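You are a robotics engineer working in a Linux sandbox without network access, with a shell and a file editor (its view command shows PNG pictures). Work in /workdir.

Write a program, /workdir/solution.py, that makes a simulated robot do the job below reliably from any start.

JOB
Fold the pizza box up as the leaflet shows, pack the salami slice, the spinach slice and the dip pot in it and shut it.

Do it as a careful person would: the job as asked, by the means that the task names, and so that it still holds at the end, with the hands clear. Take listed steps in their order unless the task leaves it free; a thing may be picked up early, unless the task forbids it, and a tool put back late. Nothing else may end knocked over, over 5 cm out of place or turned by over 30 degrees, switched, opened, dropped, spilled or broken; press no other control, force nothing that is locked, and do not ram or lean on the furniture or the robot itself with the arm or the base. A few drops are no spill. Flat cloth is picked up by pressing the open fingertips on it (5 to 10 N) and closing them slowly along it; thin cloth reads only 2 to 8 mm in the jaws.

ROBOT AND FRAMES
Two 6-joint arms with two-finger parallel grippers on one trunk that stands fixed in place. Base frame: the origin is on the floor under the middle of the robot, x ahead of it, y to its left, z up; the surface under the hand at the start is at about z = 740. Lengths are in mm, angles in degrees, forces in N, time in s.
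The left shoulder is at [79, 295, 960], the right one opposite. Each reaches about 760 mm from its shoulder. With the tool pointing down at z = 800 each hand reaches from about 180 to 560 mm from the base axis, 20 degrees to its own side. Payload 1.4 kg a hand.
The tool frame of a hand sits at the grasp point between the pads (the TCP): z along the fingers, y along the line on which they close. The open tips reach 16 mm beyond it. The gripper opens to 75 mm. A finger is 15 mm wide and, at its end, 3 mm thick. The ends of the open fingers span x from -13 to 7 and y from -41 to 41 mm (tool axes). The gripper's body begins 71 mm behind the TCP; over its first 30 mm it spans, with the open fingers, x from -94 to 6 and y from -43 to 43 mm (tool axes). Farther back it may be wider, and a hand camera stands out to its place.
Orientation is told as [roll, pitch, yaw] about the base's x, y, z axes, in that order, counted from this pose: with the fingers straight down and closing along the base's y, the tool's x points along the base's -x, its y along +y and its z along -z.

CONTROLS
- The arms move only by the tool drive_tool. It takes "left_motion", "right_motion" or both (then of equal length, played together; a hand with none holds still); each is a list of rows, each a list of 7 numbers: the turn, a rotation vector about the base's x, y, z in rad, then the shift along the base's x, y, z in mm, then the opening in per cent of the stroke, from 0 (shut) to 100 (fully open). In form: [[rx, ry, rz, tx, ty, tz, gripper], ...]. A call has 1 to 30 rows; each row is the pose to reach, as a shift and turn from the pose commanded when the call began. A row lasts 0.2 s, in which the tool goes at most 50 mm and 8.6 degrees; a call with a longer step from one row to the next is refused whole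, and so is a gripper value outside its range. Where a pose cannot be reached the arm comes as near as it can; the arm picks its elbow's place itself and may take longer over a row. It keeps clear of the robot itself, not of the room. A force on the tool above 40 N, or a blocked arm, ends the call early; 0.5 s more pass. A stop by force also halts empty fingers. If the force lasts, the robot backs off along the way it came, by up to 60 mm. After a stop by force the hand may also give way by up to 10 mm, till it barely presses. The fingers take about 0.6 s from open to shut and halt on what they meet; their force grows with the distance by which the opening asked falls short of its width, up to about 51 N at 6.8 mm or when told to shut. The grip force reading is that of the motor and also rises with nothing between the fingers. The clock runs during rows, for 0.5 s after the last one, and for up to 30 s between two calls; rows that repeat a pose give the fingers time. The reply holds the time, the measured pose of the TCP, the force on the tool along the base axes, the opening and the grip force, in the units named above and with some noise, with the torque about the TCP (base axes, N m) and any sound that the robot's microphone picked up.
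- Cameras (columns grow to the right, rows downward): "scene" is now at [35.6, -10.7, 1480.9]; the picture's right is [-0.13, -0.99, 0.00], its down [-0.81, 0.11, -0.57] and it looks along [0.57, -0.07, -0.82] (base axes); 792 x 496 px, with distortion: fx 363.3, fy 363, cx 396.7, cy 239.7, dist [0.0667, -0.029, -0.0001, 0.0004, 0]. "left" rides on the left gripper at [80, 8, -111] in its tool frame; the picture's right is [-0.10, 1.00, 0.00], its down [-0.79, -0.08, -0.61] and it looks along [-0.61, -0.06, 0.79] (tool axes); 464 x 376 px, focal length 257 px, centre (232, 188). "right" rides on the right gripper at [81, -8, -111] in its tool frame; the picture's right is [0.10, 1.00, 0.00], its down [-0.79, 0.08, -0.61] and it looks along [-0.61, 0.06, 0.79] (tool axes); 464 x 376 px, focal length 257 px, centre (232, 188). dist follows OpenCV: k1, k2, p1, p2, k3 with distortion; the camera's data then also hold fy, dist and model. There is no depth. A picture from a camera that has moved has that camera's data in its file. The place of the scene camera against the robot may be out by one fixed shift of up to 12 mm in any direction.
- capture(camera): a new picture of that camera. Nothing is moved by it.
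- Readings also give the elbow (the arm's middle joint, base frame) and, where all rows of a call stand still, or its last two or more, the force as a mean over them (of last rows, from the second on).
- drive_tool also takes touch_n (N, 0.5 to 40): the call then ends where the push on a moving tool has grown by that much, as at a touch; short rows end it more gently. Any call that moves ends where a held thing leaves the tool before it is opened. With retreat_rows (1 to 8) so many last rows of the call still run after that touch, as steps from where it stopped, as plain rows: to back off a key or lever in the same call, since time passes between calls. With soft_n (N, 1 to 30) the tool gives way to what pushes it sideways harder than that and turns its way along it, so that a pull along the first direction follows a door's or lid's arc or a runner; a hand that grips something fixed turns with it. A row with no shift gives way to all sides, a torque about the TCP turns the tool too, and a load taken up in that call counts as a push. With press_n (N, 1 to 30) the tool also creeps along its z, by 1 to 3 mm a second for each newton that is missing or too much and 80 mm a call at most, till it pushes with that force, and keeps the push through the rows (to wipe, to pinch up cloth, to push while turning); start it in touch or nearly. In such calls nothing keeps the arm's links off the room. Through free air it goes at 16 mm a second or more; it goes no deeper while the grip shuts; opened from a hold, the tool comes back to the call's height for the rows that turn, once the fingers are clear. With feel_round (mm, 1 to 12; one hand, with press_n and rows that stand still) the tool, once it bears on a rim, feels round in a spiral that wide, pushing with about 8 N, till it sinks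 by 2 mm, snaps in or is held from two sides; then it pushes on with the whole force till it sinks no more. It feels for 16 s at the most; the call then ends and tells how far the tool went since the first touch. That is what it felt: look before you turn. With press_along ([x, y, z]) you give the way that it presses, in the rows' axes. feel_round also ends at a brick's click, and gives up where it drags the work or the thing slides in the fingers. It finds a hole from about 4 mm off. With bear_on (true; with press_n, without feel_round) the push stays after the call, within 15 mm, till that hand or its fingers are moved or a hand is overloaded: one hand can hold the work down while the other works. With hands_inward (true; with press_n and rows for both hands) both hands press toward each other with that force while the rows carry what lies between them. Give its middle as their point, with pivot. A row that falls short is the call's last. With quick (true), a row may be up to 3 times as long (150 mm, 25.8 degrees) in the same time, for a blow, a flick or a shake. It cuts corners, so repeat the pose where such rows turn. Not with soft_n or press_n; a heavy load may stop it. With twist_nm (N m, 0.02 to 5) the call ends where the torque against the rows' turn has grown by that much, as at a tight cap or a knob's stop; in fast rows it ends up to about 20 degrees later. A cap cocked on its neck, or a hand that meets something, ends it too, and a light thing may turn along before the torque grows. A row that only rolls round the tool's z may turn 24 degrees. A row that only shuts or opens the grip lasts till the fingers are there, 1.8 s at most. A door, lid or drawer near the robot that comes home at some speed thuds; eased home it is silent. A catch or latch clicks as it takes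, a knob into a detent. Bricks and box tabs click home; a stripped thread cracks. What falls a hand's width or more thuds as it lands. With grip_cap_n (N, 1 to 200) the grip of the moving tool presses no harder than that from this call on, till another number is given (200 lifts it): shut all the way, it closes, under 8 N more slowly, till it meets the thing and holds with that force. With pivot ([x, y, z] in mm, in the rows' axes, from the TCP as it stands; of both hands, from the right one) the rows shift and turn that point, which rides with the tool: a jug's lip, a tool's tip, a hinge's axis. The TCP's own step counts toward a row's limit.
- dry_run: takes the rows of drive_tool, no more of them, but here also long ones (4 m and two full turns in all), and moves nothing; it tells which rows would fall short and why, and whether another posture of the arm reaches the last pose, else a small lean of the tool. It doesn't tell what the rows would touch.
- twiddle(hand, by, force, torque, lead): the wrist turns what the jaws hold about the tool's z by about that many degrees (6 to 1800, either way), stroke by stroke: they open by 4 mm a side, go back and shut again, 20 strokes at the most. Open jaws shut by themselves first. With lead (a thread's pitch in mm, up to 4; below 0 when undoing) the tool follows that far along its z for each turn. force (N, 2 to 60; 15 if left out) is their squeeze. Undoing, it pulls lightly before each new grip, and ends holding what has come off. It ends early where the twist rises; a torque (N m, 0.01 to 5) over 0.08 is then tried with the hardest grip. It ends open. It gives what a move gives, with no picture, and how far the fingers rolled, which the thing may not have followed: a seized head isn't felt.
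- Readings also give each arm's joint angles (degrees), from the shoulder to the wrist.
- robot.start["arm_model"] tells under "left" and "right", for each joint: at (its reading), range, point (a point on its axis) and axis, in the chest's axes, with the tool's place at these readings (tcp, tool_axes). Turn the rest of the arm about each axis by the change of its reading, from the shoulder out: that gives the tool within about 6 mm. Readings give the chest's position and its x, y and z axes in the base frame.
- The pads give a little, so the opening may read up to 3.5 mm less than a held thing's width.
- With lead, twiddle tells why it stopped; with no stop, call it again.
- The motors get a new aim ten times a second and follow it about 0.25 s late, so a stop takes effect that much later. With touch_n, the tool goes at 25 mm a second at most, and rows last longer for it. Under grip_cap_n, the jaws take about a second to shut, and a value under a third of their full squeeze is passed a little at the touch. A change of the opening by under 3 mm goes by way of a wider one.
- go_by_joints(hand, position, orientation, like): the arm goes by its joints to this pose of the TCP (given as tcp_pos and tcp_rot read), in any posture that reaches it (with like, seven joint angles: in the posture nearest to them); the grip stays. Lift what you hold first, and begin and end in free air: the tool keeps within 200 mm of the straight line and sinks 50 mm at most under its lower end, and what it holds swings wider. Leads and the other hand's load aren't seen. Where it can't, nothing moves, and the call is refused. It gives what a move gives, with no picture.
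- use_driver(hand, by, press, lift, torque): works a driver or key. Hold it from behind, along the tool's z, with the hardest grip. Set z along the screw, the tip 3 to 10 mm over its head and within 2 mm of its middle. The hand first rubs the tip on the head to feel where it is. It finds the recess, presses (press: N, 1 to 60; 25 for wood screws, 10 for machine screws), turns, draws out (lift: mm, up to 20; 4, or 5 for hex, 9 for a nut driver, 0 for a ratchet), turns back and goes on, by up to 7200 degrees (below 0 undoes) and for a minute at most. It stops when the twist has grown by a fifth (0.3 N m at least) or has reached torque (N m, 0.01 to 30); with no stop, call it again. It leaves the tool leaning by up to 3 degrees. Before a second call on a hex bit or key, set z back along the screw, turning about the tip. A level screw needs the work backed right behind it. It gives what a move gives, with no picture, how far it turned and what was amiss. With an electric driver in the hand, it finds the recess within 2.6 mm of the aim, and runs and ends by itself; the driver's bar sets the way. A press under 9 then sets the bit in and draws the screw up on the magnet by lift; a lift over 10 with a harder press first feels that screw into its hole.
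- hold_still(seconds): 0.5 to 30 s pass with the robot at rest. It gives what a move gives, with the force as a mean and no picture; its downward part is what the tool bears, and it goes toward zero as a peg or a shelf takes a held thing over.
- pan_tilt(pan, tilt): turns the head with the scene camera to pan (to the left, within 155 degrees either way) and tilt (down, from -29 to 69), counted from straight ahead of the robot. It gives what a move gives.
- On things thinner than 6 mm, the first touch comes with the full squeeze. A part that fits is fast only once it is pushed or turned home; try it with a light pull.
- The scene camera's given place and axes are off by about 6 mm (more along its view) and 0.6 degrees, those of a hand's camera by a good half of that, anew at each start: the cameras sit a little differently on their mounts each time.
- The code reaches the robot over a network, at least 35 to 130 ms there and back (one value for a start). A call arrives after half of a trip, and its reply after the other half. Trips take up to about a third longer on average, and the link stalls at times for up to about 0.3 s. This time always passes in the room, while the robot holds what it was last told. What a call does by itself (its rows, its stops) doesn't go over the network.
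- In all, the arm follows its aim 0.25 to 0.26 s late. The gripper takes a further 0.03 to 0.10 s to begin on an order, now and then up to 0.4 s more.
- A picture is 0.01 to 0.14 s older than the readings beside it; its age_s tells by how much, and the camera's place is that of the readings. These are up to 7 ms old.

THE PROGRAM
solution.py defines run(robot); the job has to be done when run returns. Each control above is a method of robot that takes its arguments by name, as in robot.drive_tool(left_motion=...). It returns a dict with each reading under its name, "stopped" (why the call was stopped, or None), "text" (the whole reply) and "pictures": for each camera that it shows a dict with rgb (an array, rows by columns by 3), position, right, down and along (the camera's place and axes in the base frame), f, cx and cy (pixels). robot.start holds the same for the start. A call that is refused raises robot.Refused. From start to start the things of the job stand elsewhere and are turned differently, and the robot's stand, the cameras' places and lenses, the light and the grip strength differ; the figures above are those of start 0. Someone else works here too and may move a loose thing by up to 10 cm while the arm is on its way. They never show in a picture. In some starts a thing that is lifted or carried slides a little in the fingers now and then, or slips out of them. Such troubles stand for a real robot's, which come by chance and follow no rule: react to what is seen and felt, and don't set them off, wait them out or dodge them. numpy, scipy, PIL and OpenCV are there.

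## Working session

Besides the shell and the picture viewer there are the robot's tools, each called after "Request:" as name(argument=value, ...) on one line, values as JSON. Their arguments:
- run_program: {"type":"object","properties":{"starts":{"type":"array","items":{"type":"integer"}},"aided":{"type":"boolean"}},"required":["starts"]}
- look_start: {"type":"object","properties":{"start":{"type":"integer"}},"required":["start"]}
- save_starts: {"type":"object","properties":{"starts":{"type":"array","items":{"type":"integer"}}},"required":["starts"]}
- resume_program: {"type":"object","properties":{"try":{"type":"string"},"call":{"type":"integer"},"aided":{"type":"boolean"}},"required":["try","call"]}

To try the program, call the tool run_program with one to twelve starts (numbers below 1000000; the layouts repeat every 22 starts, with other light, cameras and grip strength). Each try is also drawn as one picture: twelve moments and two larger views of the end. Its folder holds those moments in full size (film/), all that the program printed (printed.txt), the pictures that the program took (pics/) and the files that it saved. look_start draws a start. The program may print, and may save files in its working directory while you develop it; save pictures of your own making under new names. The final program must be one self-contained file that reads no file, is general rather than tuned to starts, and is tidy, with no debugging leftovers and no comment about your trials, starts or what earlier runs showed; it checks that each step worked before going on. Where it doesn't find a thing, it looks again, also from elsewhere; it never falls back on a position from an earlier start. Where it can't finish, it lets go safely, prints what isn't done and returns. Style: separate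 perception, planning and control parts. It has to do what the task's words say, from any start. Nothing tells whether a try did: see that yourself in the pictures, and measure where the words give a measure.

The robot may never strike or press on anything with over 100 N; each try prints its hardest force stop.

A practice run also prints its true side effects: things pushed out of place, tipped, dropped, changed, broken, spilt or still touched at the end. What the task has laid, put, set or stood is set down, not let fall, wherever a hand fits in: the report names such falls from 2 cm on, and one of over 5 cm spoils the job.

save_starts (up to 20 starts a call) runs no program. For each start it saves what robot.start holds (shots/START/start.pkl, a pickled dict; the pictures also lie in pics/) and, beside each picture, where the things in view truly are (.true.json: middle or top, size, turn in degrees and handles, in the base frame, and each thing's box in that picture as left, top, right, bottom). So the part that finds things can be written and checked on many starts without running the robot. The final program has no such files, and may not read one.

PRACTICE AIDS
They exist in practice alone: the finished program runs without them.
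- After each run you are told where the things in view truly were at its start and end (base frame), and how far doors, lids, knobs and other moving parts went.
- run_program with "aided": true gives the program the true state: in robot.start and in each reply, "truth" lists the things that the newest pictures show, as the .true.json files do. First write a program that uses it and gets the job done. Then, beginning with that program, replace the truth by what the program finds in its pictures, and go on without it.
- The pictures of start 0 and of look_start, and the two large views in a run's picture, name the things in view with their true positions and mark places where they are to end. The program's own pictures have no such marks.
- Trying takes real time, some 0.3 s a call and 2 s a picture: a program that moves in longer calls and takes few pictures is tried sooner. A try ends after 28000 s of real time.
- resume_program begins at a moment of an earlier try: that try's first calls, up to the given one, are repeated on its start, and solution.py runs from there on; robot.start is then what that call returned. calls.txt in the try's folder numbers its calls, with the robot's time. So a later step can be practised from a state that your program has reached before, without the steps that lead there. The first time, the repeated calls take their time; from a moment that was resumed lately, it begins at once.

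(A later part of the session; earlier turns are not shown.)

```bash
cd /workdir; cat src/c_plan.py
```

```text
# =====================================================================================
# Planning
# =====================================================================================

@dataclass
class Key:
    """A moment of a hand's way: where a fingertip is (finger -1 or 1 along the tool's y,
    0 for the middle), the tool's axes, the gap, the force that this tip exerts,
    and by how much the jaws are told to close beyond the gap."""
    point: np.ndarray
    axes: np.ndarray
    gap: float
    force: np.ndarray = field(default_factory=NOWHERE.copy)
    finger: int = 0
    squeeze: float = 0.0

    def tip(self):
        return pose(self.axes, self.point - self.axes[:, 1] * self.finger * self.gap / 2)

    def placed(self, where):
        axes = where[:3, :3]
        return replace(self, point=carry(where, self.point), axes=axes @ self.axes, force=axes @ self.force)

    def moved(self, by, **changes):
        return replace(self, point=self.point + by, **changes)

    def but(self, **changes):
        return replace(self, **changes)

    def idle(self, above=0.0):
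        return self.moved(above * UP, force=NOWHERE)

    def outline(self):
        return [self]

    def touchdown(self):
        """Comes down softly before the force builds up."""
        return [self.idle(2), self.idle(-2), self.idle(-3), *(self.but(force=self.force * t) for t in (0.25, 0.55, 1))]


class Flap:
    """How one hand folds up a panel whose neighbour lies flat on the table, in the box frame.

    The inner fingertip pins the neighbour down like the point of a compass. The outer finger takes
    the panel's edge along as the jaws close and the hand leans over. `slide` picks the place along
    the crease, `facing` the side of the camera and `tilt` a slant along the crease."""

    def __init__(self, name, facing, tilt, slide, lean=40.0):
        panel = PANELS[name]
        self.out, self.axis, self.length = panel.out, panel.axis, panel.length
        self.origin = panel.crease + slide * self.axis
        self.upright = frame(-UP * cosd(tilt) - facing * self.axis * sind(tilt), facing * self.axis)
        self.inner = -int(np.sign(self.upright[:, 1] @ self.out))
        self.stiff = name.endswith("side")
        self.lean, self.press = lean, 18.0

    def key(self, inset, lean, gap, down=0.0, inward=0.0, squeeze=0.0):
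        """The inner tip on the card, `inset` inside the crease."""
        point = self.origin - inset * self.out + (CARD / 2 + 3 * sind(max(lean, 0))) * UP
        return Key(point, turn(self.axis, lean) @ self.upright, gap, -down * UP - inward * self.out, self.inner, squeeze)

    def hover(self):
        return self.key(18, 0, STROKE).moved(85 * UP)

    def straddle(self):
        """The inner tip by the crease and the outer tip on the table beyond the flat panel's edge."""
        return self.key(6, -4, self.length + 11)

    def crimp(self):
        """Stages, each with its grip force, that squeeze the flat panel's edge and lift it by friction."""
        def keys(*leans):
            return [self.key(1, lean, self.length, 17, np.interp(lean, [-3, -1, 15, 30], [0, 3, 3, 0]), STROKE)
                    for lean in leans]

        press = self.straddle().but(force=-17 * UP).touchdown()
        rise = keys(7, 9, 11, 13, 16, *np.arange(20, self.lean + 1, 4))
        stages = [press, keys(*[-3] * 5), keys(-1), keys(1), keys(3, 5), rise]
        return list(zip(stages, (8, 8, 17, 18, 21, 23) if self.stiff else (8, 8, 14, 14, 11, 11)))

    def reach(self, angle):
        """The jaws astride the panel that rests at `angle`."""
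        return self.key(min(44, STROKE - 5 - self.length * cosd(angle)), -2, STROKE)

    def stroke(self, first, last):
        """Takes the panel from its rest on to `last`, or as far as it goes before its edge would have to slip."""
        inset = min(44, STROKE - 5 - self.length * cosd(first)) - 2
        by_edge, by_face, lean, depth = [], [], -2.0, None
        for angle in np.linspace(first, last, int((last - first) / 6) + 2):
            across, rise = inset + self.length * cosd(angle), self.length * sind(angle) - CARD
            depth = depth or rise * cosd(lean) - across * sind(lean)
            rolling = atand(rise, across) - np.degrees(np.arcsin(min(depth / np.hypot(across, rise), 1)))
            if rolling > self.lean + 1 and angle < self.lean + 62:
                break
            lean = min(max(lean, rolling, (angle - 80) / 40 * self.lean), self.lean)
            gap = across * cosd(lean) + rise * sind(lean) - 2
            if gap < 1:
                break
            if angle > lean + 90:
                gap = (inset * sind(angle) + CARD * cosd(angle)) / sind(angle - lean)
            squeeze = np.interp(angle, [50, 70, 110], [14, 8, 1.5])
            (by_edge if angle < 105 else by_face).append(self.key(inset, lean, gap, self.press, 0, squeeze))
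        touch = self.reach(first).but(force=-self.press * UP).touchdown()
        return [(touch + by_edge[:1] * 3 + by_edge, 9 if self.stiff else 7)] + [(by_face, 18)] * bool(by_face)

    def release(self, stroke):
        """Lets the panel spring back while the inner tip still holds the box."""
        last = stroke[-1]
        inset = (self.origin - last.point) @ self.out
        wide = min(inset + self.length + 8, STROKE)
        keys = [self.key(inset, *stage) for stage in np.linspace([self.lean, last.gap + 5, -last.force[2]], [0, wide, 8], 9)]
        return keys + [keys[-1].idle(), keys[-1].idle(15), keys[-1].idle(60), self.hover()]

    def outline(self):
        stroke = self.stroke(60, 160)[-1][0]
        return [self.hover(), self.straddle().but(force=-17 * UP), self.key(44, 0, STROKE, self.press),
                self.key(1, self.lean, self.length, 17), self.key(18, self.lean, 60, self.press, 3), stroke[2], stroke[-1]]


class Roll(Flap):
    """Pushes the front wall up by the inner wall's raised edge, rolls that over the ears and pinches the two."""

    LATCHED = {"front wall": 89.5, "wall top": 79, "inner wall": 100,
               "left side": 89, "right side": 89, "left front ear": 90, "right front ear": 90}
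    PINCHED = {**LATCHED, "wall top": 58, "inner wall": 121}

    def __init__(self, facing, tilt, slide, rest):
        super().__init__("front wall", facing, tilt, slide)
        wall, top, inner = (rest[name] for name in ("front wall", "wall top", "inner wall"))
        if top + inner < 65:
            self.come = [self.at(-122, 70, -24, 0), self.at(-120, 8, -24, 0)]
            self.up = [self.at(-116, 0, -24, 0, 0, -1), self.at(-102, 0, -24, 0, 2, 0)]
            self.up += [self.under(angle, top + inner) for angle in np.linspace(0, 78, 14)]
            self.over = [self.upon(bend) for bend in np.linspace(38, 140, 14)]
            last = self.over[-1]
            tip = np.array([(self.origin - last.point) @ self.out, last.point[2] - CARD / 2])
            for t in np.linspace(0, 1, 9)[1:]:
                place = tip + ([8.5, 17] - tip) * [t, min(1, 1.5 * t)]
                self.over.append(self.at(*place, 0, last.gap + (10 - last.gap) * t, last.force[1] * (1 - t), -7))
        else:
            touch = self.behind(wall, 12, -20, STROKE)
            self.come = [touch.moved(12 * self.out + 55 * UP), touch.moved(12 * self.out)]
            self.up = [touch, *sweep(self.behind, [(wall, 12, -20, STROKE, 0, 0), (90, 12, -20, STROKE, 6, 0)], 8)]
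            self.over = sweep(self.behind, [(90, 12, -20, STROKE, 6, 0), (90, 12, -20, 42, 6, 0), (90, 14, -5, 40, 6, 5),
                                            (90, 24, 0, 34, 5, 10), (90, 34, 0, 20, 3, 10)])
        self.leave = [self.astride(12, 9), *(self.astride(14, gap) for gap in (24, 40, 56, 70, 70, 70)), self.astride(80, 70)]

    @staticmethod
    def way(angle):
        return np.array([-cosd(angle), sind(angle)])

    def section(self, wall, top, inner, along):
        """The inset and height of a point on the inner wall."""
        return 49 * self.way(wall) + 7 * self.way(wall + top) + along * self.way(wall + top + inner)

    def at(self, inset, height, lean, gap, inward=0.0, upward=0.0):
        return self.key(inset, lean, gap, -upward, inward).but(point=self.origin - inset * self.out + height * UP)

    def under(self, wall, raised):
        """Shut fingers push the rising walls on by the inner wall's edge."""
        lean = np.interp(wall, [30, 78], [-24, -15])
        edge = self.section(wall, min(wall, 6), max(raised, 16 + min(wall, 14)), 47)
        return self.at(*(edge - 11 * self.way(90 + lean) - 7 * self.way(180 + lean)), lean, 0,
                       np.interp(wall, [0, 40, 78], [5, 3.5, 3]), np.interp(wall, [0, 15, 70], [0, 1.5, 0]))

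    def upon(self, bend):
        """The inner fingertip bends the inner wall down and keeps the front wall upright by friction."""
        top = np.interp(bend, [38, 74, 180], [7, 16, 90])
        tip = self.section(84, top, bend - top, 37) - np.interp(bend, [35, 90], [4, 1.5]) * self.way(174 + bend)
        lever = tip - self.section(84, top, 0, 0)
        torques = [280, np.interp(bend - top, [16, 46, 140], [0, 240, 420])]
        force = np.linalg.solve([[tip[1], -tip[0]], [lever[1], -lever[0]]], torques)
        gap = max(0, tip[0] + np.interp(bend, [35, 100], [-25, 24]))
        return self.at(*tip, np.interp(bend, [35, 100], [-15, 0]), gap, *force)

    def behind(self, wall, below, lean, gap, inward=0.0, down=0.0):
        """The outer finger against the top of a front wall that has sprung back, its tip that far below it."""
        tip = 49 * self.way(wall) + 2 * self.way(wall - 90) - below * self.way(90 + lean)
        return self.at(*tip, lean, gap, inward, -down).but(finger=-self.inner)

    def astride(self, height, gap, inward=0.0, upward=0.0):
        return self.at(3.5, height, 0, gap, inward, upward).but(finger=0)

    def seat(self, gap):
        """From a pinch of that width, the jaws ease off, slide down the two walls and close again."""
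        wide = np.clip(gap + 6, 16, 30)
        return [*(self.astride(height, wide, 3, -10) for height in (28, 24, 20, 16, 12, 12, 12, 12)),
                *[self.astride(12, 9, 1, -6)] * 6]

    def outline(self):
        return [self.come[0], *self.up[::5], *self.over[4::4], self.leave[-1], self.seat(0)[-1]]


def pointing(heading, tilt, roll):
    """Tool axes: fingers down, slanted by `tilt` toward `heading`; at no roll the camera trails."""
    return turn(UP, heading) @ turn(Y, -tilt) @ np.diag([-1.0, 1, -1]) @ turn(UP, roll)


class Ear:
    """The hand pinches an ear from above and turns about its crease, which keeps the side wall steady."""

    RADIUS, HEIGHT, SIDE = 33.0, 29.0, 84.0

    def __init__(self, name, facing, tilt, first, last):
        self.first, self.last = first, last
        sx, sy = np.sign(PANELS[name].crease[:2])
        self.root = pose(turn(Y, sx * (90 - self.SIDE)), [91.5 * sx, 93.5 * sy, CARD / 2])
        self.sense, self.ahead = sx * sy, sy * Y
        self.upright = frame(self.ahead * sind(tilt) - UP * cosd(tilt), facing * self.ahead)
        self.radius = self.RADIUS + 4 * facing

    def key(self, angle, gap=None):
        key = Key(self.radius * self.ahead + self.HEIGHT * UP, self.upright, gap or CARD, squeeze=0 if gap else STROKE)
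        return key.placed(self.root @ pose(turn(UP, self.sense * angle), NOWHERE))

    def hover(self):
        return self.key(self.first, 36).idle(50)

    def reach(self):
        return [self.key(self.first, gap) for gap in (36, 36, 24, 12)]

    def fold(self, first, last):
        return [self.key(angle) for angle in np.linspace(first, last, int(abs(last - first) / 7) + 2)]

    def leave(self):
        """Goes back with the ear to about its rest before opening."""
        rest = 0.66 * (self.last - 16)
        keys = [self.key(rest, gap) for gap in (8, 16, 24, 32, 32)]
        return self.fold(self.last, rest + 4) + keys + [keys[-1].idle(50)]

    def outline(self):
        return [self.hover(), *self.fold(self.first, self.last)[:-1:4], self.key(self.last), self.leave()[-1]]


def sweep(key, stations, steps=4):
    """Keys made from values that run evenly from station to station."""
    return [key(*values) for a, b in zip(stations, stations[1:]) for values in np.linspace(a, b, steps + 1)[1:]]


def backward(angle):
    """The direction that rises by `angle` from the way in which the flat lid lies."""
    return cosd(angle) * Y + sind(angle) * UP


def lid_crease(wall):
    return PANELS["back wall"].crease + 49 * backward(wall)


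class Raise:
    """Shut fingers wedge under the lid's end, run down the lid to its crease and push the stiff back wall up."""

    def __init__(self, facing, tilt):
        self.upright = Flap("back wall", facing, tilt, 0).upright
        behind = self.key(0, 0, 222, -7, -42)
        self.come = [behind.idle(60), behind]
        self.lift = sweep(self.key, [(0, 0, 215, -2, -42, 0, 0), (0, 0, 187, -1, -42, 0, 2), (0, 12, 186, 1, -42, 0, 2),
                                     (0, 30, 168, 3, -42, 0, 0), (0, 45, 150, 3, -48, 0, 0), (0, 65, 130, 3, -52, 0, 0),
                                     (0, 86, 120, 3, -52, 1, 0), (0, 62, 110, 3, -52, 0, 0),
                                     (0, 62, 9, 3, -52, 1, 0)])
        self.push = sweep(self.key, [(0, 62, 9, 3, -52, 5), (25, 50, 9, 3, -52, 8), (55, 45, 7, 3, -52, 9), (84, 42, 3, 3, -35, 9)])
        self.leave = sweep(self.key, [(84, 42, 3, 3, -35, 3), (35, 40, 5, 3, -52, 0)])
        self.leave += [self.leave[-1].moved(by) for by in ([0, 30, -15], [0, 90, 0], [0, 130, 90])]

    def key(self, wall, lid, along, off, lean, push=0.0, forward=0.0):
        """The fingertips `along` the lid from its crease and `off` its middle plane."""
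        outward = backward(wall + lid - 90)
        return Key(lid_crease(wall) + along * backward(wall + lid) + off * outward, turn(X, lean) @ self.upright, 0,
                   -push * outward - forward * Y)

    def outline(self):
        return [*self.come, *self.lift[11::4], *self.push[3::4], self.leave[-1]]


class Shut:
    """The fingers' slanted edges push the back wall upright and roll onto its top, where they keep it by friction.
    Once the lid is low its wings keep the wall up, and the hand goes on to press the lid home."""

    UPRIGHT = {"back wall": 90, "lid": 57, "left back ear": 90, "right back ear": 90}

    def __init__(self, tilt, overhang):
        self.tilt = tilt
        near = self.key(34, 42, 0, 0, 6)
        self.hover = near.moved([0, overhang + 45, 25])
        self.push = [near.moved([0, overhang + 20, 5]), near]
        self.push += sweep(self.key, [(36, 42, 0, 0), (65, 48, 4, 1), (90, 56, 7, 1), (90, 76, 7, 4), (90, 90, 6, 8), (90, 90, 3.5, 12)])
        off = self.key(86, 80, 0, 0, 3)
        self.press = off.but(point=np.array([0, 8, 52.0]), force=-6 * UP)
        self.cross = [*sweep(self.key, [(90, 90, 3.5, 12), (86, 90, 0, 0)]), off.idle(8), off.idle(45), self.press.idle(42),
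                      *(self.press.idle(above) for above in (28, 20, 14, 8, 0)), self.press]
< truncated lines 291-534 >
...   options = [Option(hand, move, move.outline(), cost) for move, cost in moves for hand in HANDS]
    return [option for option in options if not len(walls) or hand_room(option.hand, option.keys, walls).min() > 4]


def flap_task(box, name):
    stiff = name.endswith("side")
    slides = [0] if name == "inner wall" else (-50, 0, 50) if stiff else (-25, 0, 25)
    moves = [(Flap(name, facing, tilt, slide, lean), abs(tilt) * 0.4 + abs(slide) * 0.05 + (40 - lean) * 0.4)
             for facing in (1, -1) for tilt in (-16, -8, 0, 8, 16) for slide in slides for lean in (40, 30)[:2 - stiff]]
    panel = PANELS[name]
    beyond = [panel.crease + (panel.length + 3) * panel.out + slide * panel.axis for slide in slides]
    return Task(options_for(moves, standing(box.folded({name: 0}))), cloud_of(box), needs=np.vstack([BEARING, beyond]))


def ear_task(box, name, last):
    """Where no hand can turn far enough at once, a part of the fold will do for a start."""
    first = box.angles[name]
    ends = [(last, 0)] + [(end, 12 - end / 20) for end in (75, 110) if end > 2 * first + 40]
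    moves = [(Ear(name, facing, tilt, first, end), abs(tilt) * 0.2 + cost)
             for facing in (1, -1) for tilt in range(-30, 31, 10) for end, cost in ends]
    holds = floor_holds(12, (-45, 0, 45), *(box.folded({name: angle}) for angle in (0, 90, last)))
    return Task(options_for(moves), cloud_of(box), [(holds, slice(None))])


def roll_task(box):
    moves = [(Roll(facing, tilt, slide, box.angles), abs(tilt) * 0.15 + abs(slide) * 0.03)
             for facing in (1, -1) for tilt in range(-20, 21, 10) for slide in (-35, 0, 35)]
    holds = floor_holds(16, (15, 40, 65), box, box.folded({"front wall": 84, "wall top": 30, "inner wall": 66}))
    axes = [pointing(heading, tilt, roll) for heading in range(0, 360, 30) for tilt in (8, 16, 24) for roll in range(-180, 180, 15)]
    presses = [Key(np.array([x, -91, 54.0]), each, 0, -25 * UP) for x in (-72, -55, 55, 72) for each in axes if abs(each[0, 0]) < 0.6]
    return Task(options_for(moves), cloud_of(box), [(holds, slice(None)), (presses, slice(-1, None))],
                np.vstack([BEARING, [(-35, -210, 0), (35, -210, 0)]]))


def raise_task(box):
    moves = [(Raise(facing, tilt), abs(tilt) * 0.2) for facing in (1, -1) for tilt in range(-30, 31, 10)]
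    stages = [box.folded({"back wall": wall, "lid": lid}) for wall, lid in ((0, 0), (0, 20), (0, 45), (88, 28))]
    return Task(options_for(moves), cloud_of(*stages), [(floor_holds(17, (-40, -20, 0), stages[-1]), slice(None))])


def shut_task(box):
    """A lid whose flap is in already needs only be pressed home."""
    if box.angles["back wall"] + box.angles["lid"] > 166:
        presses = [(Key(np.array([0, -50, 52.0]), pointing(heading, tilt, roll), 0, -3 * UP), tilt * 0.1)
                   for heading in range(0, 360, 60) for tilt in (10, 30) for roll in (-60, 60)]
        return Task(options_for(presses), cloud_of(box), needs=BEARING[:4] * 1.4)
    overhang = np.interp(box.angles["back wall"] + box.angles["lid"], [45, 60, 90], [125, 72, 0])
    moves = [(Shut(tilt, overhang), abs(tilt) * 0.2) for tilt in range(-30, 31, 10)]
    tucks = [Tuck(facing, tilt, slide) for facing in (1, -1) for tilt in range(-30, 31, 10) for slide in (-48, 48)]
    return Task(options_for(moves), cloud_of(box), [(tucks, slice(-3, None))], BEARING[:4] * 1.4)


def best_hold(room, hand, holds, where, others):
    """The best of the other hand's holds, and its margin."""
    stages = list(zip(*(hold.outline() for hold in holds)))
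    margins = np.min([room.margins(hand, keys, where, others) for keys in stages], 0)
    margins = np.minimum(margins, room.margins(hand, [key.idle(70) for key in stages[0]], where))
    best = np.argmax(np.minimum(margins, AMPLE + 2) - [5 * np.hypot(*key.axes[:2, 2]) for key in stages[0]])
    return holds[best], margins[best]


def choose(room, task, where):
    """The best option for the box as it lies, with the other hand's holds."""
    options = [replace(option, margin=room.rate(option.hand, option.keys, where[None])[0]) for option in task.options]
    options.sort(key=Option.score, reverse=True)
    best, lid = replace(options[0], margin=-np.inf), obstacles_of(carry(where, task.cloud[task.cloud[:, 2] > 110]))
    for option in options[:10 if task.helps else 80]:
        if option.score() > best.score() and option.margin > 0:
            arm = ARMS[option.hand]
            for holds, part in task.helps:
                swept = obstacles_of(bulk(arm, *postures(arm, option.keys[part], where)), arm.radii)
                hold, margin = best_hold(room, other_hand(option.hand), holds, where, np.vstack([swept, lid]))
                option.holds, option.margin = (*option.holds, hold), min(option.margin, margin)
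            if task.check:
                option.margin = min(option.margin, task.check(option, where))
            best = max(best, option, key=Option.score)
    return best


def slide_path(start, goal):
    return np.array([between(start, goal, share) for share in np.linspace(0, 1, 9)])


def find_station(room, box, task, later):
    """A place for the box at which the task can be done well, and if possible the later ones too."""
    def ratings(task, places):
        return np.max([option.score(room.rate(option.hand, option.keys, places)) for option in task.options], 0)

    places = on_table(*grid(np.arange(270, 600, 20), np.arange(-260, 300, 20), np.arange(0, 360, 10)).T)
    moves = invert(box.where) @ places
    effort = np.hypot(moves[:, 0, 3], moves[:, 1, 3]) / 150 + np.abs(yaw_of(moves)) / 40
    effort += 6 * ramp((places[:, :3, 1] * unit(room.things["board"][0][:3, 3] - places[:, :3, 3])).sum(1), -0.3, 0.5)
    near = np.argsort(effort)[:9000]
    space = room.space(task.cloud[::4], task.needs, places[near])
    free = np.nonzero(space > min(12, np.sort(space)[-60]))[0][:700]
    places, scores = places[near[free]], np.minimum(space[free], 30) / 6 - effort[near[free]]
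    scores += ratings(task, places)
    best = np.argsort(-scores)[:150]
    places, scores = places[best], scores[best]
    for other, weight in zip(later, (0.12, 0.05)):
        scores += weight * (ratings(other, places) - 30 * (room.space(other.cloud[::4], other.needs, places) < 8))
    found = []
    while len(found) < 12 and scores.max() > -100:
        place = places[scores.argmax()]
        way = room.space(box.cloud(), BEARING[:4] / 2, slide_path(box.where, place))
        if way.min() > min(way[0], 0) - 3:
            found.append((choose(room, task, place).margin, place))
            if found[-1][0] > GOOD + 3:
                break
        offsets = invert(place) @ places
        scores[scores.argmax()] = -np.inf
        scores -= 3 * (np.hypot(offsets[:, 0, 3], offsets[:, 1, 3]) + 2 * np.abs(yaw_of(offsets)) < 50)
    return max(found, key=lambda pair: pair[0], default=(-np.inf, None))


def plan_slide(room, box, goal):
    """A hand, its hold on the box, and as much of the way to the goal as it can take the box.
    The jaws pinch a side that stands, or else two spread fingertips press on the floor."""
    path = slide_path(box.where, goal)
    cloud, keys = box.cloud(), []
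    for side in ("left side", "right side"):
        if box.angles[side] > 70:
            flaps = [Flap(side, facing, tilt, slide) for facing in (1, -1) for tilt in range(-24, 25, 12) for slide in (-40, 0, 40)]
            slant = turn(PANELS[side].axis, box.angles[side] - 90)
            keys += clear_of(cloud[cloud[:, 2] > 66], [Key(flap.origin + slant @ (30 * UP), slant @ flap.upright, 24, squeeze=STROKE)
                                                       for flap in flaps])
    keys = keys or clear_of(standing(box), [
        Key(spot, pointing(heading, tilt, 0), 60, -10 * UP) for spot in grid((-45, 0, 45), (-45, 0, 45), [CARD])
        for heading in range(0, 360, 20) for tilt in (-15, 0, 15, 30)])
    choices = []
    for hand in HANDS:
        margins = np.minimum(room.margins(hand, keys, path), room.margins(hand, [key.idle(70) for key in keys], path))
        margins = np.minimum.accumulate(margins)
        for key, column in zip(keys, margins.T):
            count = int((column > GOOD).sum())
            choices.append((8 * count + min(column[count - 1], AMPLE) - 8 * np.hypot(*key.axes[:2, 2]), count, hand, key))
    _, count, hand, key = max(choices, key=lambda choice: choice[0])
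    return hand, key, path[:count]


class Carry:
    """A food is gripped across its width, carried level just over the wall and set down in its place in the box."""

    SLOTS = {"dip pot": [(0, -55)], "slice": [(-42, 28), (42, 28)]}
    LIFT = 64.0

    def __init__(self, size, grasp, slot):
        self.grasp, self.slot, self.down = grasp, slot, grasp.placed(slot)
        self.wide = grasp.but(gap=STROKE, squeeze=0)
        self.open = self.down.but(gap=size[0] + 8, squeeze=0)
        self.load = carry(invert(grasp.tip()), grid([-0.5, 0.5], np.linspace(-0.5, 0.5, 5), [0, 1]) * size)

    def outline(self):
        return [self.open, self.open.idle(self.LIFT)]

    def way(self, hand, food, box):
        """From over the food to over its place, turning only about the vertical."""
        arm, first, last = ARMS[hand], self.grasp.placed(food), self.down.idle(self.LIFT).placed(box)
        first, keys = first.idle(last.point[2] - first.point[2]), []
        for tip in arm.forward(np.linspace(arm.joints(first.tip()), arm.joints(last.tip()), 14)):
            spin = tip[:3, :3] @ first.axes.T
            yaw = atand(spin[1, 0] - spin[0, 1], spin[0, 0] + spin[1, 1])
            keys.append(first.but(point=np.r_[tip[:2, 3], last.point[2]], axes=turn(UP, yaw) @ first.axes))
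        return keys

    def margin(self, room, hand, food, box, walls):
        """The margin from the grip to the end of the way, with the box's walls and lid about."""
        way, walls = self.way(hand, food, box), obstacles_of(carry(box, walls))
        load = clearance(carry(np.array([key.tip() for key in way]), self.load), 0, walls[walls[:, 2] > TABLE + self.LIFT])
        return min(room.margins(hand, [self.wide.placed(food), *way], np.eye(4), walls).min(), load.min() / 2)


def grasps_of(name):
    """Ways to grip a food, in its own frame, and their costs. At a far slant the camera may need the fingers raised."""
    headings, shorts = (range(0, 360, 15), (0, 6)) if name == "dip pot" else ((0, 180), (-15, 0, 15, 30))
    ways = grid(headings, (-24, -12, 0, 10, 20, 28, 35, 41, 46, 51), (0, -5, 5, -10, 10), shorts, (0, 5))
    heights = np.interp(np.abs(ways[:, 1]), [0, 46], [3, 6]) + 28 * np.abs(sind(ways[:, 2])) + ways[:, 4]
    low = heights + 25 * np.abs(sind(ways[:, 2])) < FOODS[name][2] - 7.5
    grasps = [Key(np.array([-short, 0, height]), turn(X, lean) @ pointing(0, tilt, 0), FOODS[name][0], squeeze=STROKE)
              .placed(pose(turn(UP, 90 + heading), NOWHERE)) for (heading, tilt, lean, short, _), height in zip(ways[low], heights[low])]
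    return grasps, np.abs(ways[low]) @ [0, 0.08, 0.3, 0.12, 0.3]


def pack_task(room, box, name, packed):
    """Grips that reach a food where it lies, each with the free places in the box at which the hand fits."""
    (where, size), round_, walls, about_it = room.things[name], name == "dip pot", standing(box), room.around(name)
    slots = Carry.SLOTS[name if round_ else "slice"]
    for other in packed.keys() - {"dip pot"}:
        slots = [max(slots, key=lambda slot: np.hypot(*(packed[other][:2, 3] - slot)))]
    (grasps, costs), options = grasps_of(name), []
    for hand in HANDS:
        margins = np.min([about_it.margins(hand, [grasp.idle(above).but(gap=STROKE) for grasp in grasps], where)
                          for above in (0, 60)], 0)
        scores = Option(hand, None, [], costs).score(margins)
        for index in np.argsort(-scores)[:6 if round_ else 16]:
            for slot, yaw in itertools.product(slots, range(0, 360, 20 if round_ else 180)):
                move = Carry(size, grasps[index], pose(turn(UP, yaw), [*slot, CARD]))
                if margins[index] > GOOD and hand_room(hand, [move.open.idle(above) for above in (0, 30, 60)], walls, 2).min() > 0:
                    options.append(Option(hand, move, move.outline(), AMPLE - scores[index]))
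    return Task(options, cloud_of(box), needs=BEARING[:4] * 1.4,
                check=lambda option, place: option.move.margin(about_it, option.hand, where, place, walls))


def remoteness(point):
    return min(np.linalg.norm((point - arm.base)[:2]) for arm in ARMS.values())


def plan_drag(room, name, obstacles):
    """A hand and the keys by which its two fingertips draw the board a little nearer, with a far food on it."""
    board, food = room.things["board"][0], room.things[name][0][:3, 3]
    by = 38 * unit(min((arm.base - food for arm in ARMS.values()), key=np.linalg.norm) * [1, 1, 0])
    keys = [Key(carry(board, spot), pointing(*way, 0), 56, -10 * UP) for spot in grid((-30, 0, 30), range(-80, 81, 20), [BOARD[2]])
            for way in grid(range(-90, 91, 15), (0, 15, 25, 35, 43))]
    choices, about_it = [], room.around("board")
    for hand in HANDS:
        margins = about_it.margins(hand, keys, shift(np.array([NOWHERE, 50 * UP, by, by + 50 * UP])), obstacles).min(0)
        choices += [(min(margin, AMPLE) - 8 * key.axes[2, 2], margin, hand, key) for key, margin in zip(keys, margins)]
    _, margin, hand, key = max(choices, key=lambda choice: choice[0])
    pull = [key.moved(share * by, force=key.force + 5 * unit(by)) for share in (*np.linspace(0, 1, 9), 1, 1)]
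    return hand, [key.idle(50), key.idle(8), *key.touchdown(), *pull, *(pull[-1].idle(up) for up in (0, 4, 50))] * int(margin > ENOUGH)


def viewpoint(room, target, earlier, postures_now, obstacles):
    """A hand and its joint angles for a look at a point from afar, from another direction than the earlier looks."""
    ray = unit([-0.36, 0, 0.93])
    keys = [Key(target - axes @ (distance * ray + [80, 0, -127]), axes, STROKE) for distance in (290, 350)
            for heading in range(0, 360, 30) for tilt in (5, 20, 35) for roll in range(0, 360, 30)
            for axes in [pointing(heading, tilt, roll)] if (axes @ ray)[2] < -0.6]
    rays = np.array([key.axes @ ray for key in keys])
    scores = -rays[:, 2] * (5 if earlier else 25)
    for view in earlier:
        scores -= 30 * ramp(rays @ unit(target - view.camera[:3, 3]), cosd(45), 1)
    behind = target + rays * (TABLE - target[2] - 40) / rays[:, 2:]
    scores -= 8 * ramp(carry(invert(room.leaflet), behind)[:, 1], -80, 0)
    choices = []
    for hand in postures_now:
        q, aim, gaps = postures(ARMS[hand], keys, np.eye(4))
        margins = room.margin(ARMS[hand], q, aim, gaps, obstacles[hand])
        total = scores + 5 * np.minimum(margins, 8) - np.abs(q - postures_now[hand]).max(-1) / 20
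        choices.append((total.max(), hand, q[total.argmax()]))
    return max(choices, key=lambda choice: choice[0])[1:]
```

```bash
cd /workdir; cat src/d_ctrl.py; cat /tmp/pm1.txt
```

```text
# =====================================================================================
# Control
# =====================================================================================

FULL_GRIP = 200


class Trouble(Exception):
    """A move or a step did not go as planned."""


class Impasse(Trouble):
    """Another attempt would be of no use."""


class Driver:
    """Turns keys into the robot's rows and keeps track of what each arm was last told."""

    DOWNWARD = np.diag([-1.0, 1, -1])

    def __init__(self, robot):
        self.robot, self.reply, self.heard = robot, robot.start, ""
        self.told = {hand: self.reading(hand) for hand in HANDS}
        self.opening = {hand: min(self.gap(hand), STROKE) for hand in HANDS}
        self.trim, self.adrift = {hand: np.zeros(6) for hand in HANDS}, set()

    def reading(self, hand):
        axes = Rotation.from_euler("xyz", self.reply[hand + "_tcp_rot"], degrees=True).as_matrix()
        return pose(axes @ self.DOWNWARD, self.reply[hand + "_tcp_pos"])

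    def read_joints(self, hand):
        return IDEAL_ARMS[hand].joints(self.reading(hand) @ TIP)

    def aim(self, hand):
        return IDEAL_ARMS[hand].joints(self.told[hand] @ TIP)

    def joints(self, hand):
        return ARMS[hand].from_motors(self.read_joints(hand))

    def tip(self, hand):
        return ARMS[hand].forward(self.joints(hand))

    def gap(self, hand):
        return self.reply[hand + "_finger_gap"]

    def play(self, ways, where, speed=30.0, **options):
        """Moves hands through their keys, given in the frame `where`, by at most `speed` mm a row."""
        aims = {}
        for hand, keys in ways.items():
            arm, keys = ARMS[hand], [key.placed(where) for key in keys]
            aims[hand] = [(arm.aim(arm.joints(key.tip()), key.force, key.point), key.gap - key.squeeze)
                          for key in keys]
        self.follow(aims, speed, **options)

    def settle(self, hand, key, where, within=1.0):
        """In free air, trims the aims until the hand, which friction holds back, stands at the key."""
        arm, goal = ARMS[hand], where @ key.tip()
        for _ in range(4):
            if max(apart(self.tip(hand), goal) / [within, 0.5 * within]) < 1:
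                break
            self.trim[hand] = np.clip(self.trim[hand] + arm.joints(goal) - self.joints(hand), -1.5, 1.5)
            self.play({hand: [key]}, where)

    def follow(self, aims, speed=45.0, **options):
        """Moves hands together through their pairs of joint aims and openings."""
        moments = [{hand: (IDEAL_ARMS[hand].forward(q + self.trim[hand]) @ invert(TIP), max(opening, 0))
                    for hand, (q, opening) in zip(aims, moment)} for moment in zip(*aims.values())]
        while moments:
            rows = self.rows(moments, speed)
            moments = rows[self.send(rows[:30], options):]

    def rows(self, moments, speed):
        rows, before = [], {hand: (self.told[hand], self.opening[hand]) for hand in HANDS}
        for after in moments:
            count = 1 + max(int(max(apart(before[hand][0], after[hand][0]) / [speed, 8])) for hand in after)
            for t in np.arange(1, count + 1) / count:
                rows.append({hand: (between(before[hand][0], after[hand][0], t),
                                    (1 - t) * before[hand][1] + t * after[hand][1]) for hand in after})
            before = after
        return rows

    def send(self, rows, options):
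        """Gives the number of rows done. Card that gives way in the jaws ends a call early, which is no harm."""
        motions = {}
        for hand in rows[0]:
            start = self.told[hand]
            motions[hand + "_motion"] = [
                [*np.radians(to_vector(goal[:3, :3] @ start[:3, :3].T)).tolist(), *(goal - start)[:3, 3].tolist(),
                 float(np.clip(100 * opening / STROKE, 0, 100))] for goal, opening in (row[hand] for row in rows)]
        try:
            self.hear(self.robot.drive_tool(**motions, **options))
        except self.robot.Refused as refusal:
            raise Trouble(f"a move was refused: {refusal}")
        row = re.search(r"row (\d+)", self.reply["stopped"] or "")
        done = min(max(int(row[1]), 1), len(rows)) if row else len(rows)
        for hand, (goal, opening) in rows[done - 1].items():
            self.told[hand], self.opening[hand] = goal, opening
        self.check(rows[0])
        return done

    def hear(self, reply):
        self.reply = reply
        self.heard += reply["text"]

    def check(self, moved=()):
        """After a stop, or a row that fell short, the robot counts from about where its hands really are."""
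        stopped, short = self.reply["stopped"] or "", "out of reach" in self.reply["text"]
        for hand in HANDS:
            if stopped or short and hand in moved:
                self.told[hand] = self.reading(hand)
                self.adrift.add(hand)
        if short or stopped and "left the tool" not in stopped:
            raise Trouble(f"a move ended early: {stopped or 'out of reach'}")

    def anchor(self, hand):
        """In free air, tells the robot the very pose from which a hand's next rows count."""
        turned = Rotation.from_matrix(self.told[hand][:3, :3] @ self.DOWNWARD).as_euler("xyz", degrees=True)
        with contextlib.suppress(self.robot.Refused):
            self.hear(self.robot.go_by_joints(hand=hand, position=self.told[hand][:3, 3].tolist(), orientation=turned.tolist(),
                                              like=list(self.reply[hand + "_joint angles"])))
            self.adrift.discard(hand)

    def grip(self, hand, opening, **options):
        self.send([{hand: (self.told[hand], opening)}], options)

    def wait(self, seconds):
        self.hear(self.robot.hold_still(seconds=seconds))
        self.check()

    def snap(self, hand):
        picture = self.robot.capture(camera=hand)["pictures"][hand]
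        return View(picture, hand, {each: self.read_joints(each) for each in HANDS}, {each: self.gap(each) for each in HANDS})


class Hands(Driver):
    """Moves about the box: free travel, holding it with one hand while the other works, and looking at it."""

    def __init__(self, robot, tracker, room):
        super().__init__(robot)
        self.tracker, self.room, self.holding, self.unknown = tracker, room, {}, ()
        self.doubted = self.confirmed = False

    def obstacles(self, hand):
        """The other arm and the box, whose creases may have sprung back if they have not been seen since."""
        other, box = other_hand(hand), self.tracker.box
        shapes = [box.sprung(self.unknown, share) for share in np.linspace(0.4, 1, 7)]
        arm = bulk(ARMS[other], self.joints(other), self.aim(other), self.gap(other))
        return np.vstack([obstacles_of(arm, ARMS[other].radii), obstacles_of(carry(box.where, standing(*shapes)), 4)])

    def travel(self, hand, goal, gap):
        arm, self.trim[hand] = ARMS[hand], np.zeros(6)
        way = self.room.route(arm, self.joints(hand), np.asarray(goal, float), gap, self.obstacles(hand))
        self.follow({hand: [(arm.aim(q), gap) for q in [*way, way[-1], way[-1]]]}, grip_cap_n=FULL_GRIP)
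        if hand in self.adrift:
            self.anchor(hand)

    def park(self, *hands):
        for hand in hands:
            if np.abs(self.joints(hand) - PARKED).max() > 8:
                self.travel(hand, PARKED, self.opening[hand])

    def go(self, hand, key):
        self.travel(hand, ARMS[hand].joints(self.tracker.box.where @ key.tip()), key.gap)

    def do(self, hand, keys, speed=30.0, **options):
        """Plays keys given in the box frame, while a holding hand takes up their sideways push."""
        keys = [key.placed(self.tracker.box.where) for key in keys]
        ways = {other: [hold.but(force=hold.force - 0.8 * key.force * [1, 1, 0]) for key in keys]
                for other, hold in self.holding.items()}
        self.play({**ways, hand: keys}, np.eye(4), speed, **options)

    def make_sure(self, hand, unsure=1.5, load=None):
        """Makes sure by a close look, past the points of a load, that the box is still there."""
        view = self.tracker.prepare(self.snap(hand))
        if load is not None:
            view.hide(carry(self.tip(hand), 1.15 * load))
        if not self.tracker.refine(view, unsure) and not self.confirmed:
            self.doubted = True
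            raise Trouble("the box is not where it was")

    def approach(self, hand, hover, near=None, unsure=1.5):
        """Goes over the work, looks, and comes to rest near it."""
        self.go(hand, hover)
        self.make_sure(hand, unsure)
        if near:
            self.do(hand, [near], 20)
            self.settle(hand, near, self.tracker.box.where)

    def hold(self, hand, key):
        self.approach(hand, key.idle(70))
        self.do(hand, [key.idle(10), *key.touchdown()], 15)
        self.holding = {hand: key.placed(self.tracker.box.where)}

    def let_go(self):
        holding, self.holding = self.holding, {}
        for hand, key in holding.items():
            self.play({hand: [key.idle(), key.idle(8), key.idle(70)]}, np.eye(4), 20)

    def withdraw(self):
        """Frees the hands from whatever they were at: they ease off, open a little and back out along the fingers."""
        for hand in sorted(HANDS, key=lambda hand: hand in self.holding):
            tip, self.trim[hand] = self.tip(hand), np.zeros(6)
            gap = 0 if self.gap(hand) < 1 else min(self.gap(hand) + 30, STROKE)
            keys = [Key(carry(tip, -back * UP), tip[:3, :3], gap) for back in (3, 6, 9, 12, 30, 50, 70, 90)]
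            keys = list(itertools.takewhile(lambda key: self.room.margins(hand, [key], np.eye(4))[0] > -2, keys))
            if tip[2, 3] < TABLE + 100 and keys:
                with contextlib.suppress(Trouble):
                    self.play({hand: keys}, np.eye(4))
        self.holding = {}

    def looks(self, target, count):
        """Yields a growing list of views of a point, each from another side."""
        views, free = [], [hand for hand in HANDS if hand not in self.holding]
        for _ in range(count):
            hand, q = viewpoint(self.room, target, views, {each: self.joints(each) for each in free},
                                {each: self.obstacles(each) for each in free})
            self.park(*set(free) - {hand})
            self.travel(hand, q, STROKE)
            views.append(self.tracker.prepare(self.snap(hand)))
            yield views

    def measure(self, *creases):
        """Finds where the box now lies and how far these creases are folded."""
        box, self.unknown = self.tracker.box, creases
        target = carry(box.where, box.cloud(creases or ["floor"]).mean(0) * [0.7, 0.8, 0.7])
        if not any(len(views) > 1 and self.tracker.follow(views[-3:], creases) for views in self.looks(target, 6)):
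            raise Trouble("the box cannot be made out")
        self.unknown = ()
        self.confirmed, self.doubted = self.doubted and max(apart(box.where, self.tracker.box.where)) < 5, False
1 |ls: l17 l17 |rs: l11 l11 |iw: l14 |lfe: r13 |rfe: ST12[350,60,0] SLl9p r12 |fw: ST8[370,140,20] SLl9p r9 |lbe: ST10[390,20,10] SLl9p l9 |rbe: l8 |lf: l17 ST10[370,20,0] SLl9p l11 |llw: l4 l5 |rlw: l17 l17 |l: ST10[390,100,20] SLl9p l10 ROUTE-3(-3,15)<genexpr>/looks |sal: r7 |sal: r7 |sal: r7 |sal: r7 |sal: r7 |sal: r7 |sal: r7 |sal: r7 |sal: r7 "Not done: pack the salami slice, and what comes after it (the food is not in the jaws)." calls 284 rows 3215 t 379
```

```bash
cd /workdir; sed -n 291,534p src/c_plan.py
```

```text
    def key(self, wall, slope, forward, down, off=CARD / 2):
        axes = frame(X * sind(self.tilt) - backward(slope) * cosd(self.tilt), backward(slope - 90))
        corner = lid_crease(wall) + backward(wall) + off * backward(wall - 90)
        return Key(corner + axes @ [9, 0, 10], axes, 0, -forward * Y - down * UP)

    def outline(self):
        return [self.hover, *self.push[1::4], self.press, self.press.idle(60)]


class Tuck:
    """The hand first keeps the box from sliding ahead. Then the back of a finger bends the lid's flap in
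    by its edge, takes that edge down behind the front wall by friction, and stays there as a shoehorn."""

    HINGE, BENT, LOW = lid_crease(90), 174.0, -1.0

    def __init__(self, facing, tilt, slide):
        self.wall, self.slide = Flap("front wall", facing, tilt, 0), slide
        self.stop = Key(np.array([0, -103, 38.0]), turn(X, 46) @ self.wall.upright, 0)
        self.come = [self.stop.moved([0, -40, 60]), self.stop.moved([0, -12, 0])]
        self.horn = self.key(self.BENT, self.LOW, 24)
        self.leave = [self.horn.moved(-by * self.horn.axes[:, 2]) for by in (0, 45, 90)]

    def key(self, distance, rise, lean, push=0.0):
        """The finger's back at the flap's edge, which lies that far from the lid's hinge and rises by that angle."""
        axes, outward = turn(X, lean) @ self.wall.upright, backward(180 - rise)
        edge = self.HINGE + distance * outward + self.slide * X
        return Key(edge + 15 * axes[:, 2] - 7 * backward(lean), axes, 36, -push * outward, self.wall.inner)

    def bend(self, lid, flap):
        """From before the edge of the flap, with the two creases at these angles, down into the box."""
        _, back, up = PANELS["lid"].length * backward(90 + lid) + PANELS["lid flap"].length * backward(90 + lid + flap)
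        distance, rise = np.hypot(back, up), atand(up, -back)
        return [self.key(distance + 30, rise, 8),
                *sweep(self.key, [(distance + 16, rise, 8, 0), (distance, rise, 8, 0), (self.BENT + 4, rise, 10, 2),
                                  (self.BENT, self.LOW, 24, 2.5)], 8)]

    def outline(self):
        return [self.stop, self.bend(57, 57)[0], self.horn, self.leave[-1]]


def box_distance(points, low, high):
    outside = np.maximum(low - points, points - high)
    return np.linalg.norm(np.maximum(outside, 0), axis=-1) + np.minimum(outside.max(-1), 0)


def clearance(middles, radii, obstacles):
    """The least distance from each set of balls to obstacles given as rows of x, y, z and radius."""
    if not len(obstacles):
        return np.full(middles.shape[:-2], np.inf)
    distances = (cdist(middles.reshape(-1, 3), obstacles[:, :3]) - obstacles[:, 3]).min(1)
    return (distances.reshape(middles.shape[:-1]) - radii).min(-1)


def obstacles_of(middles, radii=0.0):
    return np.concatenate([middles, (middles[..., 0] * 0 + radii)[..., None]], -1).reshape(-1, 4)


def postures(arm, keys, where):
    """Joint angles, motor aims and gaps for keys given in the frame `where` (or in each of many frames)."""
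    q = arm.joints(where[..., None, :, :] @ np.array([key.tip() for key in keys]))
    forces = np.array([key.force for key in keys]) @ np.swapaxes(where[..., :3, :3], -1, -2)
    return q, arm.aim(q, forces, carry(where, [key.point for key in keys])), np.array([key.gap for key in keys])


def bulk(arm, q, aim, gap):
    """The arm's balls where it is, and where the robot's own collision check takes it to be."""
    return np.stack([arm.balls(q, gap), IDEAL_ARMS[arm.name].balls(aim, np.minimum(gap + 20, STROKE))])


class Room:
    """What the arms and the box have to keep clear of. Loose things are blocks: their underside's pose and their size."""

    def __init__(self):
        self.leaflet = self.corner = self.depth = None
        self.things, self.underfoot = {}, None

    def furnish(self, corner, leaflet, board):
        """Walls stand at the table's right end, and no nearer than behind the leaflet and the board."""
        self.corner, self.leaflet, self.things["board"] = corner, leaflet, (board, BOARD)
        backs = np.vstack([carry(leaflet, grid([-210, 210], [190], [0])), carry(board, rectangle(BOARD, 0, 5)[0])])
        self.depth = carry(invert(corner), backs)[:, 1].max() + 10

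    def around(self, name):
        """The room as it is for a hand that comes down on this thing, to which the board is just raised ground."""
        room = copy.copy(self)
        room.things = {other: self.things[other] for other in FOODS if other in self.things and other != name}
        room.underfoot = self.things["board"][0]
        return room

    def height(self, points):
        if self.underfoot is None:
            return points[..., 2] - TABLE
        over_board = (np.abs(carry(invert(self.underfoot), points)[..., :2]) < BOARD[:2] / 2 + 20).all(-1)
        return points[..., 2] - TABLE - BOARD[2] * over_board

    @staticmethod
    def trunk(points):
        distance = box_distance(points, *BEAM)
        for arm in ARMS.values():
            distance = np.minimum(distance, box_distance(points, arm.base - [10, 10, 70], arm.base + 10) - 45)
        return distance

    def fixtures(self, points):
        """The distance to the walls, to the loose things, and to the leaflet as a wedge behind its foot."""
        if self.leaflet is None:
            return np.inf
        x, y, z = np.moveaxis(carry(invert(self.leaflet), points), -1, 0)
        faces = np.stack([z * LEAFLET_FACE[1] - y * LEAFLET_FACE[2], z - 265, np.abs(x) - 210], -1)
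        distance = np.minimum(box_distance(faces, -np.inf, 0), ([10, self.depth] - carry(invert(self.corner), points)[..., :2]).min(-1))
        for where, size in self.things.values():
            distance = np.minimum(distance, box_distance(carry(invert(where), points), -size / [2, 2, 1], size / [2, 2, 1]))
        return distance

    def margin(self, arm, q, aim, gap, others=()):
        """The least of the joints' slack in degrees and half the clearance in mm, for each posture."""
        margins = np.minimum(arm.slack(aim), arm.slack(q - arm.offsets))
        some = margins > 0
        if some.any():
            both = bulk(arm, q[some], aim[some], np.broadcast_to(gap, some.shape)[some])
            clear = np.minimum(self.trunk(both).min(0), self.fixtures(both[0]) - 6) - arm.radii
            clear[:, 6:] = np.minimum(clear[:, 6:], (self.height(both[0]) - arm.radii)[:, 6:] * 2)
            clear = np.minimum(clear.min(-1), clearance(both, arm.radii, others).min(0) - 3)
            margins[some] = np.minimum(margins[some], clear / 2)
        return margins

    def margins(self, hand, keys, places, others=()):
        """The margin at each key, for each of the frames in which the keys may be given."""
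        return self.margin(ARMS[hand], *postures(ARMS[hand], keys, places), others)

    def rate(self, hand, keys, places, others=()):
        """The margin along a way, for each of the frames in which it may be given."""
        arm = ARMS[hand]
        margins = arm.slack(arm.joints(places[:, None] @ np.array([key.tip() for key in keys]))).min(-1)
        some = margins > 0
        if some.any():
            q, aim, gaps = postures(arm, keys, places[some])
            smooth = np.abs(np.diff(q[..., 5], axis=-1)).max(-1, initial=0) < 120
            margins[some] = np.where(smooth, self.margin(arm, q, aim, gaps, others).min(-1), -50)
        return margins

    def space(self, cloud, needs, places):
        """How far, at each place, the box's points keep from what is about, and `needs` lie on the table."""
        points = carry(places, cloud)
        free = np.minimum(self.fixtures(points), self.trunk(points))
        free = np.minimum(free, carry(invert(self.corner), points)[..., 1] + 110)
        return np.minimum(free.min(-1), carry(invert(self.corner) @ places, needs)[..., 1].min(-1))

    def route(self, arm, start, goal, gap, others):
        """A way by the joints through free air, above the table's things and clear of `others`."""
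        def margins(q):
            over = (arm.balls(q, gap)[..., 2] - TABLE - 45 - arm.radii).min(-1)
            return np.minimum(self.margin(arm, q, arm.aim(q), gap, others), over / 2)

        def fill(corners):
            legs = []
            for a, b in zip(corners, corners[1:]):
                tips = arm.forward(np.linspace(a, b, 9))
                way = np.linalg.norm(np.diff(tips[:, :3, 3], axis=0), axis=1).max() * 8
                spin = np.linalg.norm(to_vector(tips[1:, :3, :3] @ np.swapaxes(tips[:-1, :3, :3], 1, 2)), axis=1).max() * 8
                legs.append(np.linspace(a, b, int(max(way / 30, spin / 7)) + 2)[1:])
            return np.vstack(legs)

        def raised(q, by):
            return q + np.array([0, -0.6, -0.4, min(1, (80 - q[3]) / by), 0, 0]) * by

        enough = min(8, margins(np.array([start, goal])).min() - 0.5)
        middle = (start + goal) / 2
        detours = [[], [raised(middle, 10)], [raised(start, 12), raised(goal, 12)],
                   [raised(start, 30), raised(goal, 30)], [raised(start, 15), PARKED, raised(goal, 15)]]
        dice = np.random.default_rng(0)
        detours += [[raised(middle, 20) + dice.normal(0, 20, 6)] for _ in range(60)]
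        best = (-np.inf, None)
        for detour in detours:
            way = fill([start, *detour, goal])
            best = max(best, (margins(way).min(), way), key=lambda pair: pair[0])
            if best[0] >= enough:
                break
        return best[1]


PARKED = np.array([0, -20, 100, 70, 90, 0.0])
AMPLE, GOOD, ENOUGH = 10.0, 4.0, 1.5
BEARING = np.array([(-60, -70, 0), (60, -70, 0), (-60, 70, 0), (60, 70, 0), (0, 250, 0.0)])


@dataclass
class Option:
    """One way to do a step: the hand, its move, some keys that outline it, and how unwelcome it is."""
    hand: str
    move: object
    keys: list
    cost: float = 0.0
    holds: tuple = ()
    margin: float = -np.inf

    def score(self, margin=None):
        margin = self.margin if margin is None else margin
        return np.clip(margin, -10, AMPLE) - self.cost - 10 * (margin < GOOD) - 20 * (margin < ENOUGH)


@dataclass
class Task:
    """All ways to do a step. Each help is a choice of keys for the other hand, with the part of the move's
    outline during which it is there. The box takes up `cloud`, and `needs` have to lie on the table.
    `check` gives a further margin for an option and a place of the box."""
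    options: list
    cloud: np.ndarray
    helps: list = ()
    needs: np.ndarray = field(default_factory=BEARING.copy)
    check: object = None


def cloud_of(*boxes):
    return np.unique((np.vstack([box.cloud() for box in boxes]) / 2).round() * 2, axis=0)


def standing(*boxes):
    """Points on those parts of the box that stand up from the table, in the box frame."""
    points = cloud_of(*boxes)
    return points[points[:, 2] > 12]


def hand_room(hand, keys, points, first=6):
    """How far the hand, from its ball number `first` on, keeps from points at each key."""
    shape = ARMS[hand].shape[first:]
    middles = np.array([carry(key.tip(), shape[:, :3] + key.gap * shape[:, 4:] * Y) for key in keys])
    return clearance(middles, shape[:, 3], obstacles_of(points))


def clear_of(points, keys):
    return [key for key, room in zip(keys, hand_room("left", keys, points, 0)) if room > 12]


def floor_holds(force, rows, *boxes):
    """Ways for shut fingertips to press on the box's floor, clear of its walls."""
    return clear_of(standing(*boxes), [
        Key(spot, pointing(heading, tilt, roll), 0, -force * UP) for spot in grid((-50, 0, 50), rows, [CARD])
        for heading in range(0, 360, 45) for tilt in (8, 20, 32, 44) for roll in (-90, -45, 0, 45, 90, 180)])


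def options_for(moves, walls=()):
    """Either hand's options from pairs of a move and its cost, leaving out those that touch the walls."""
    options = [Option(hand, move, move.outline(), cost) for move, cost in moves for hand in HANDS]
```

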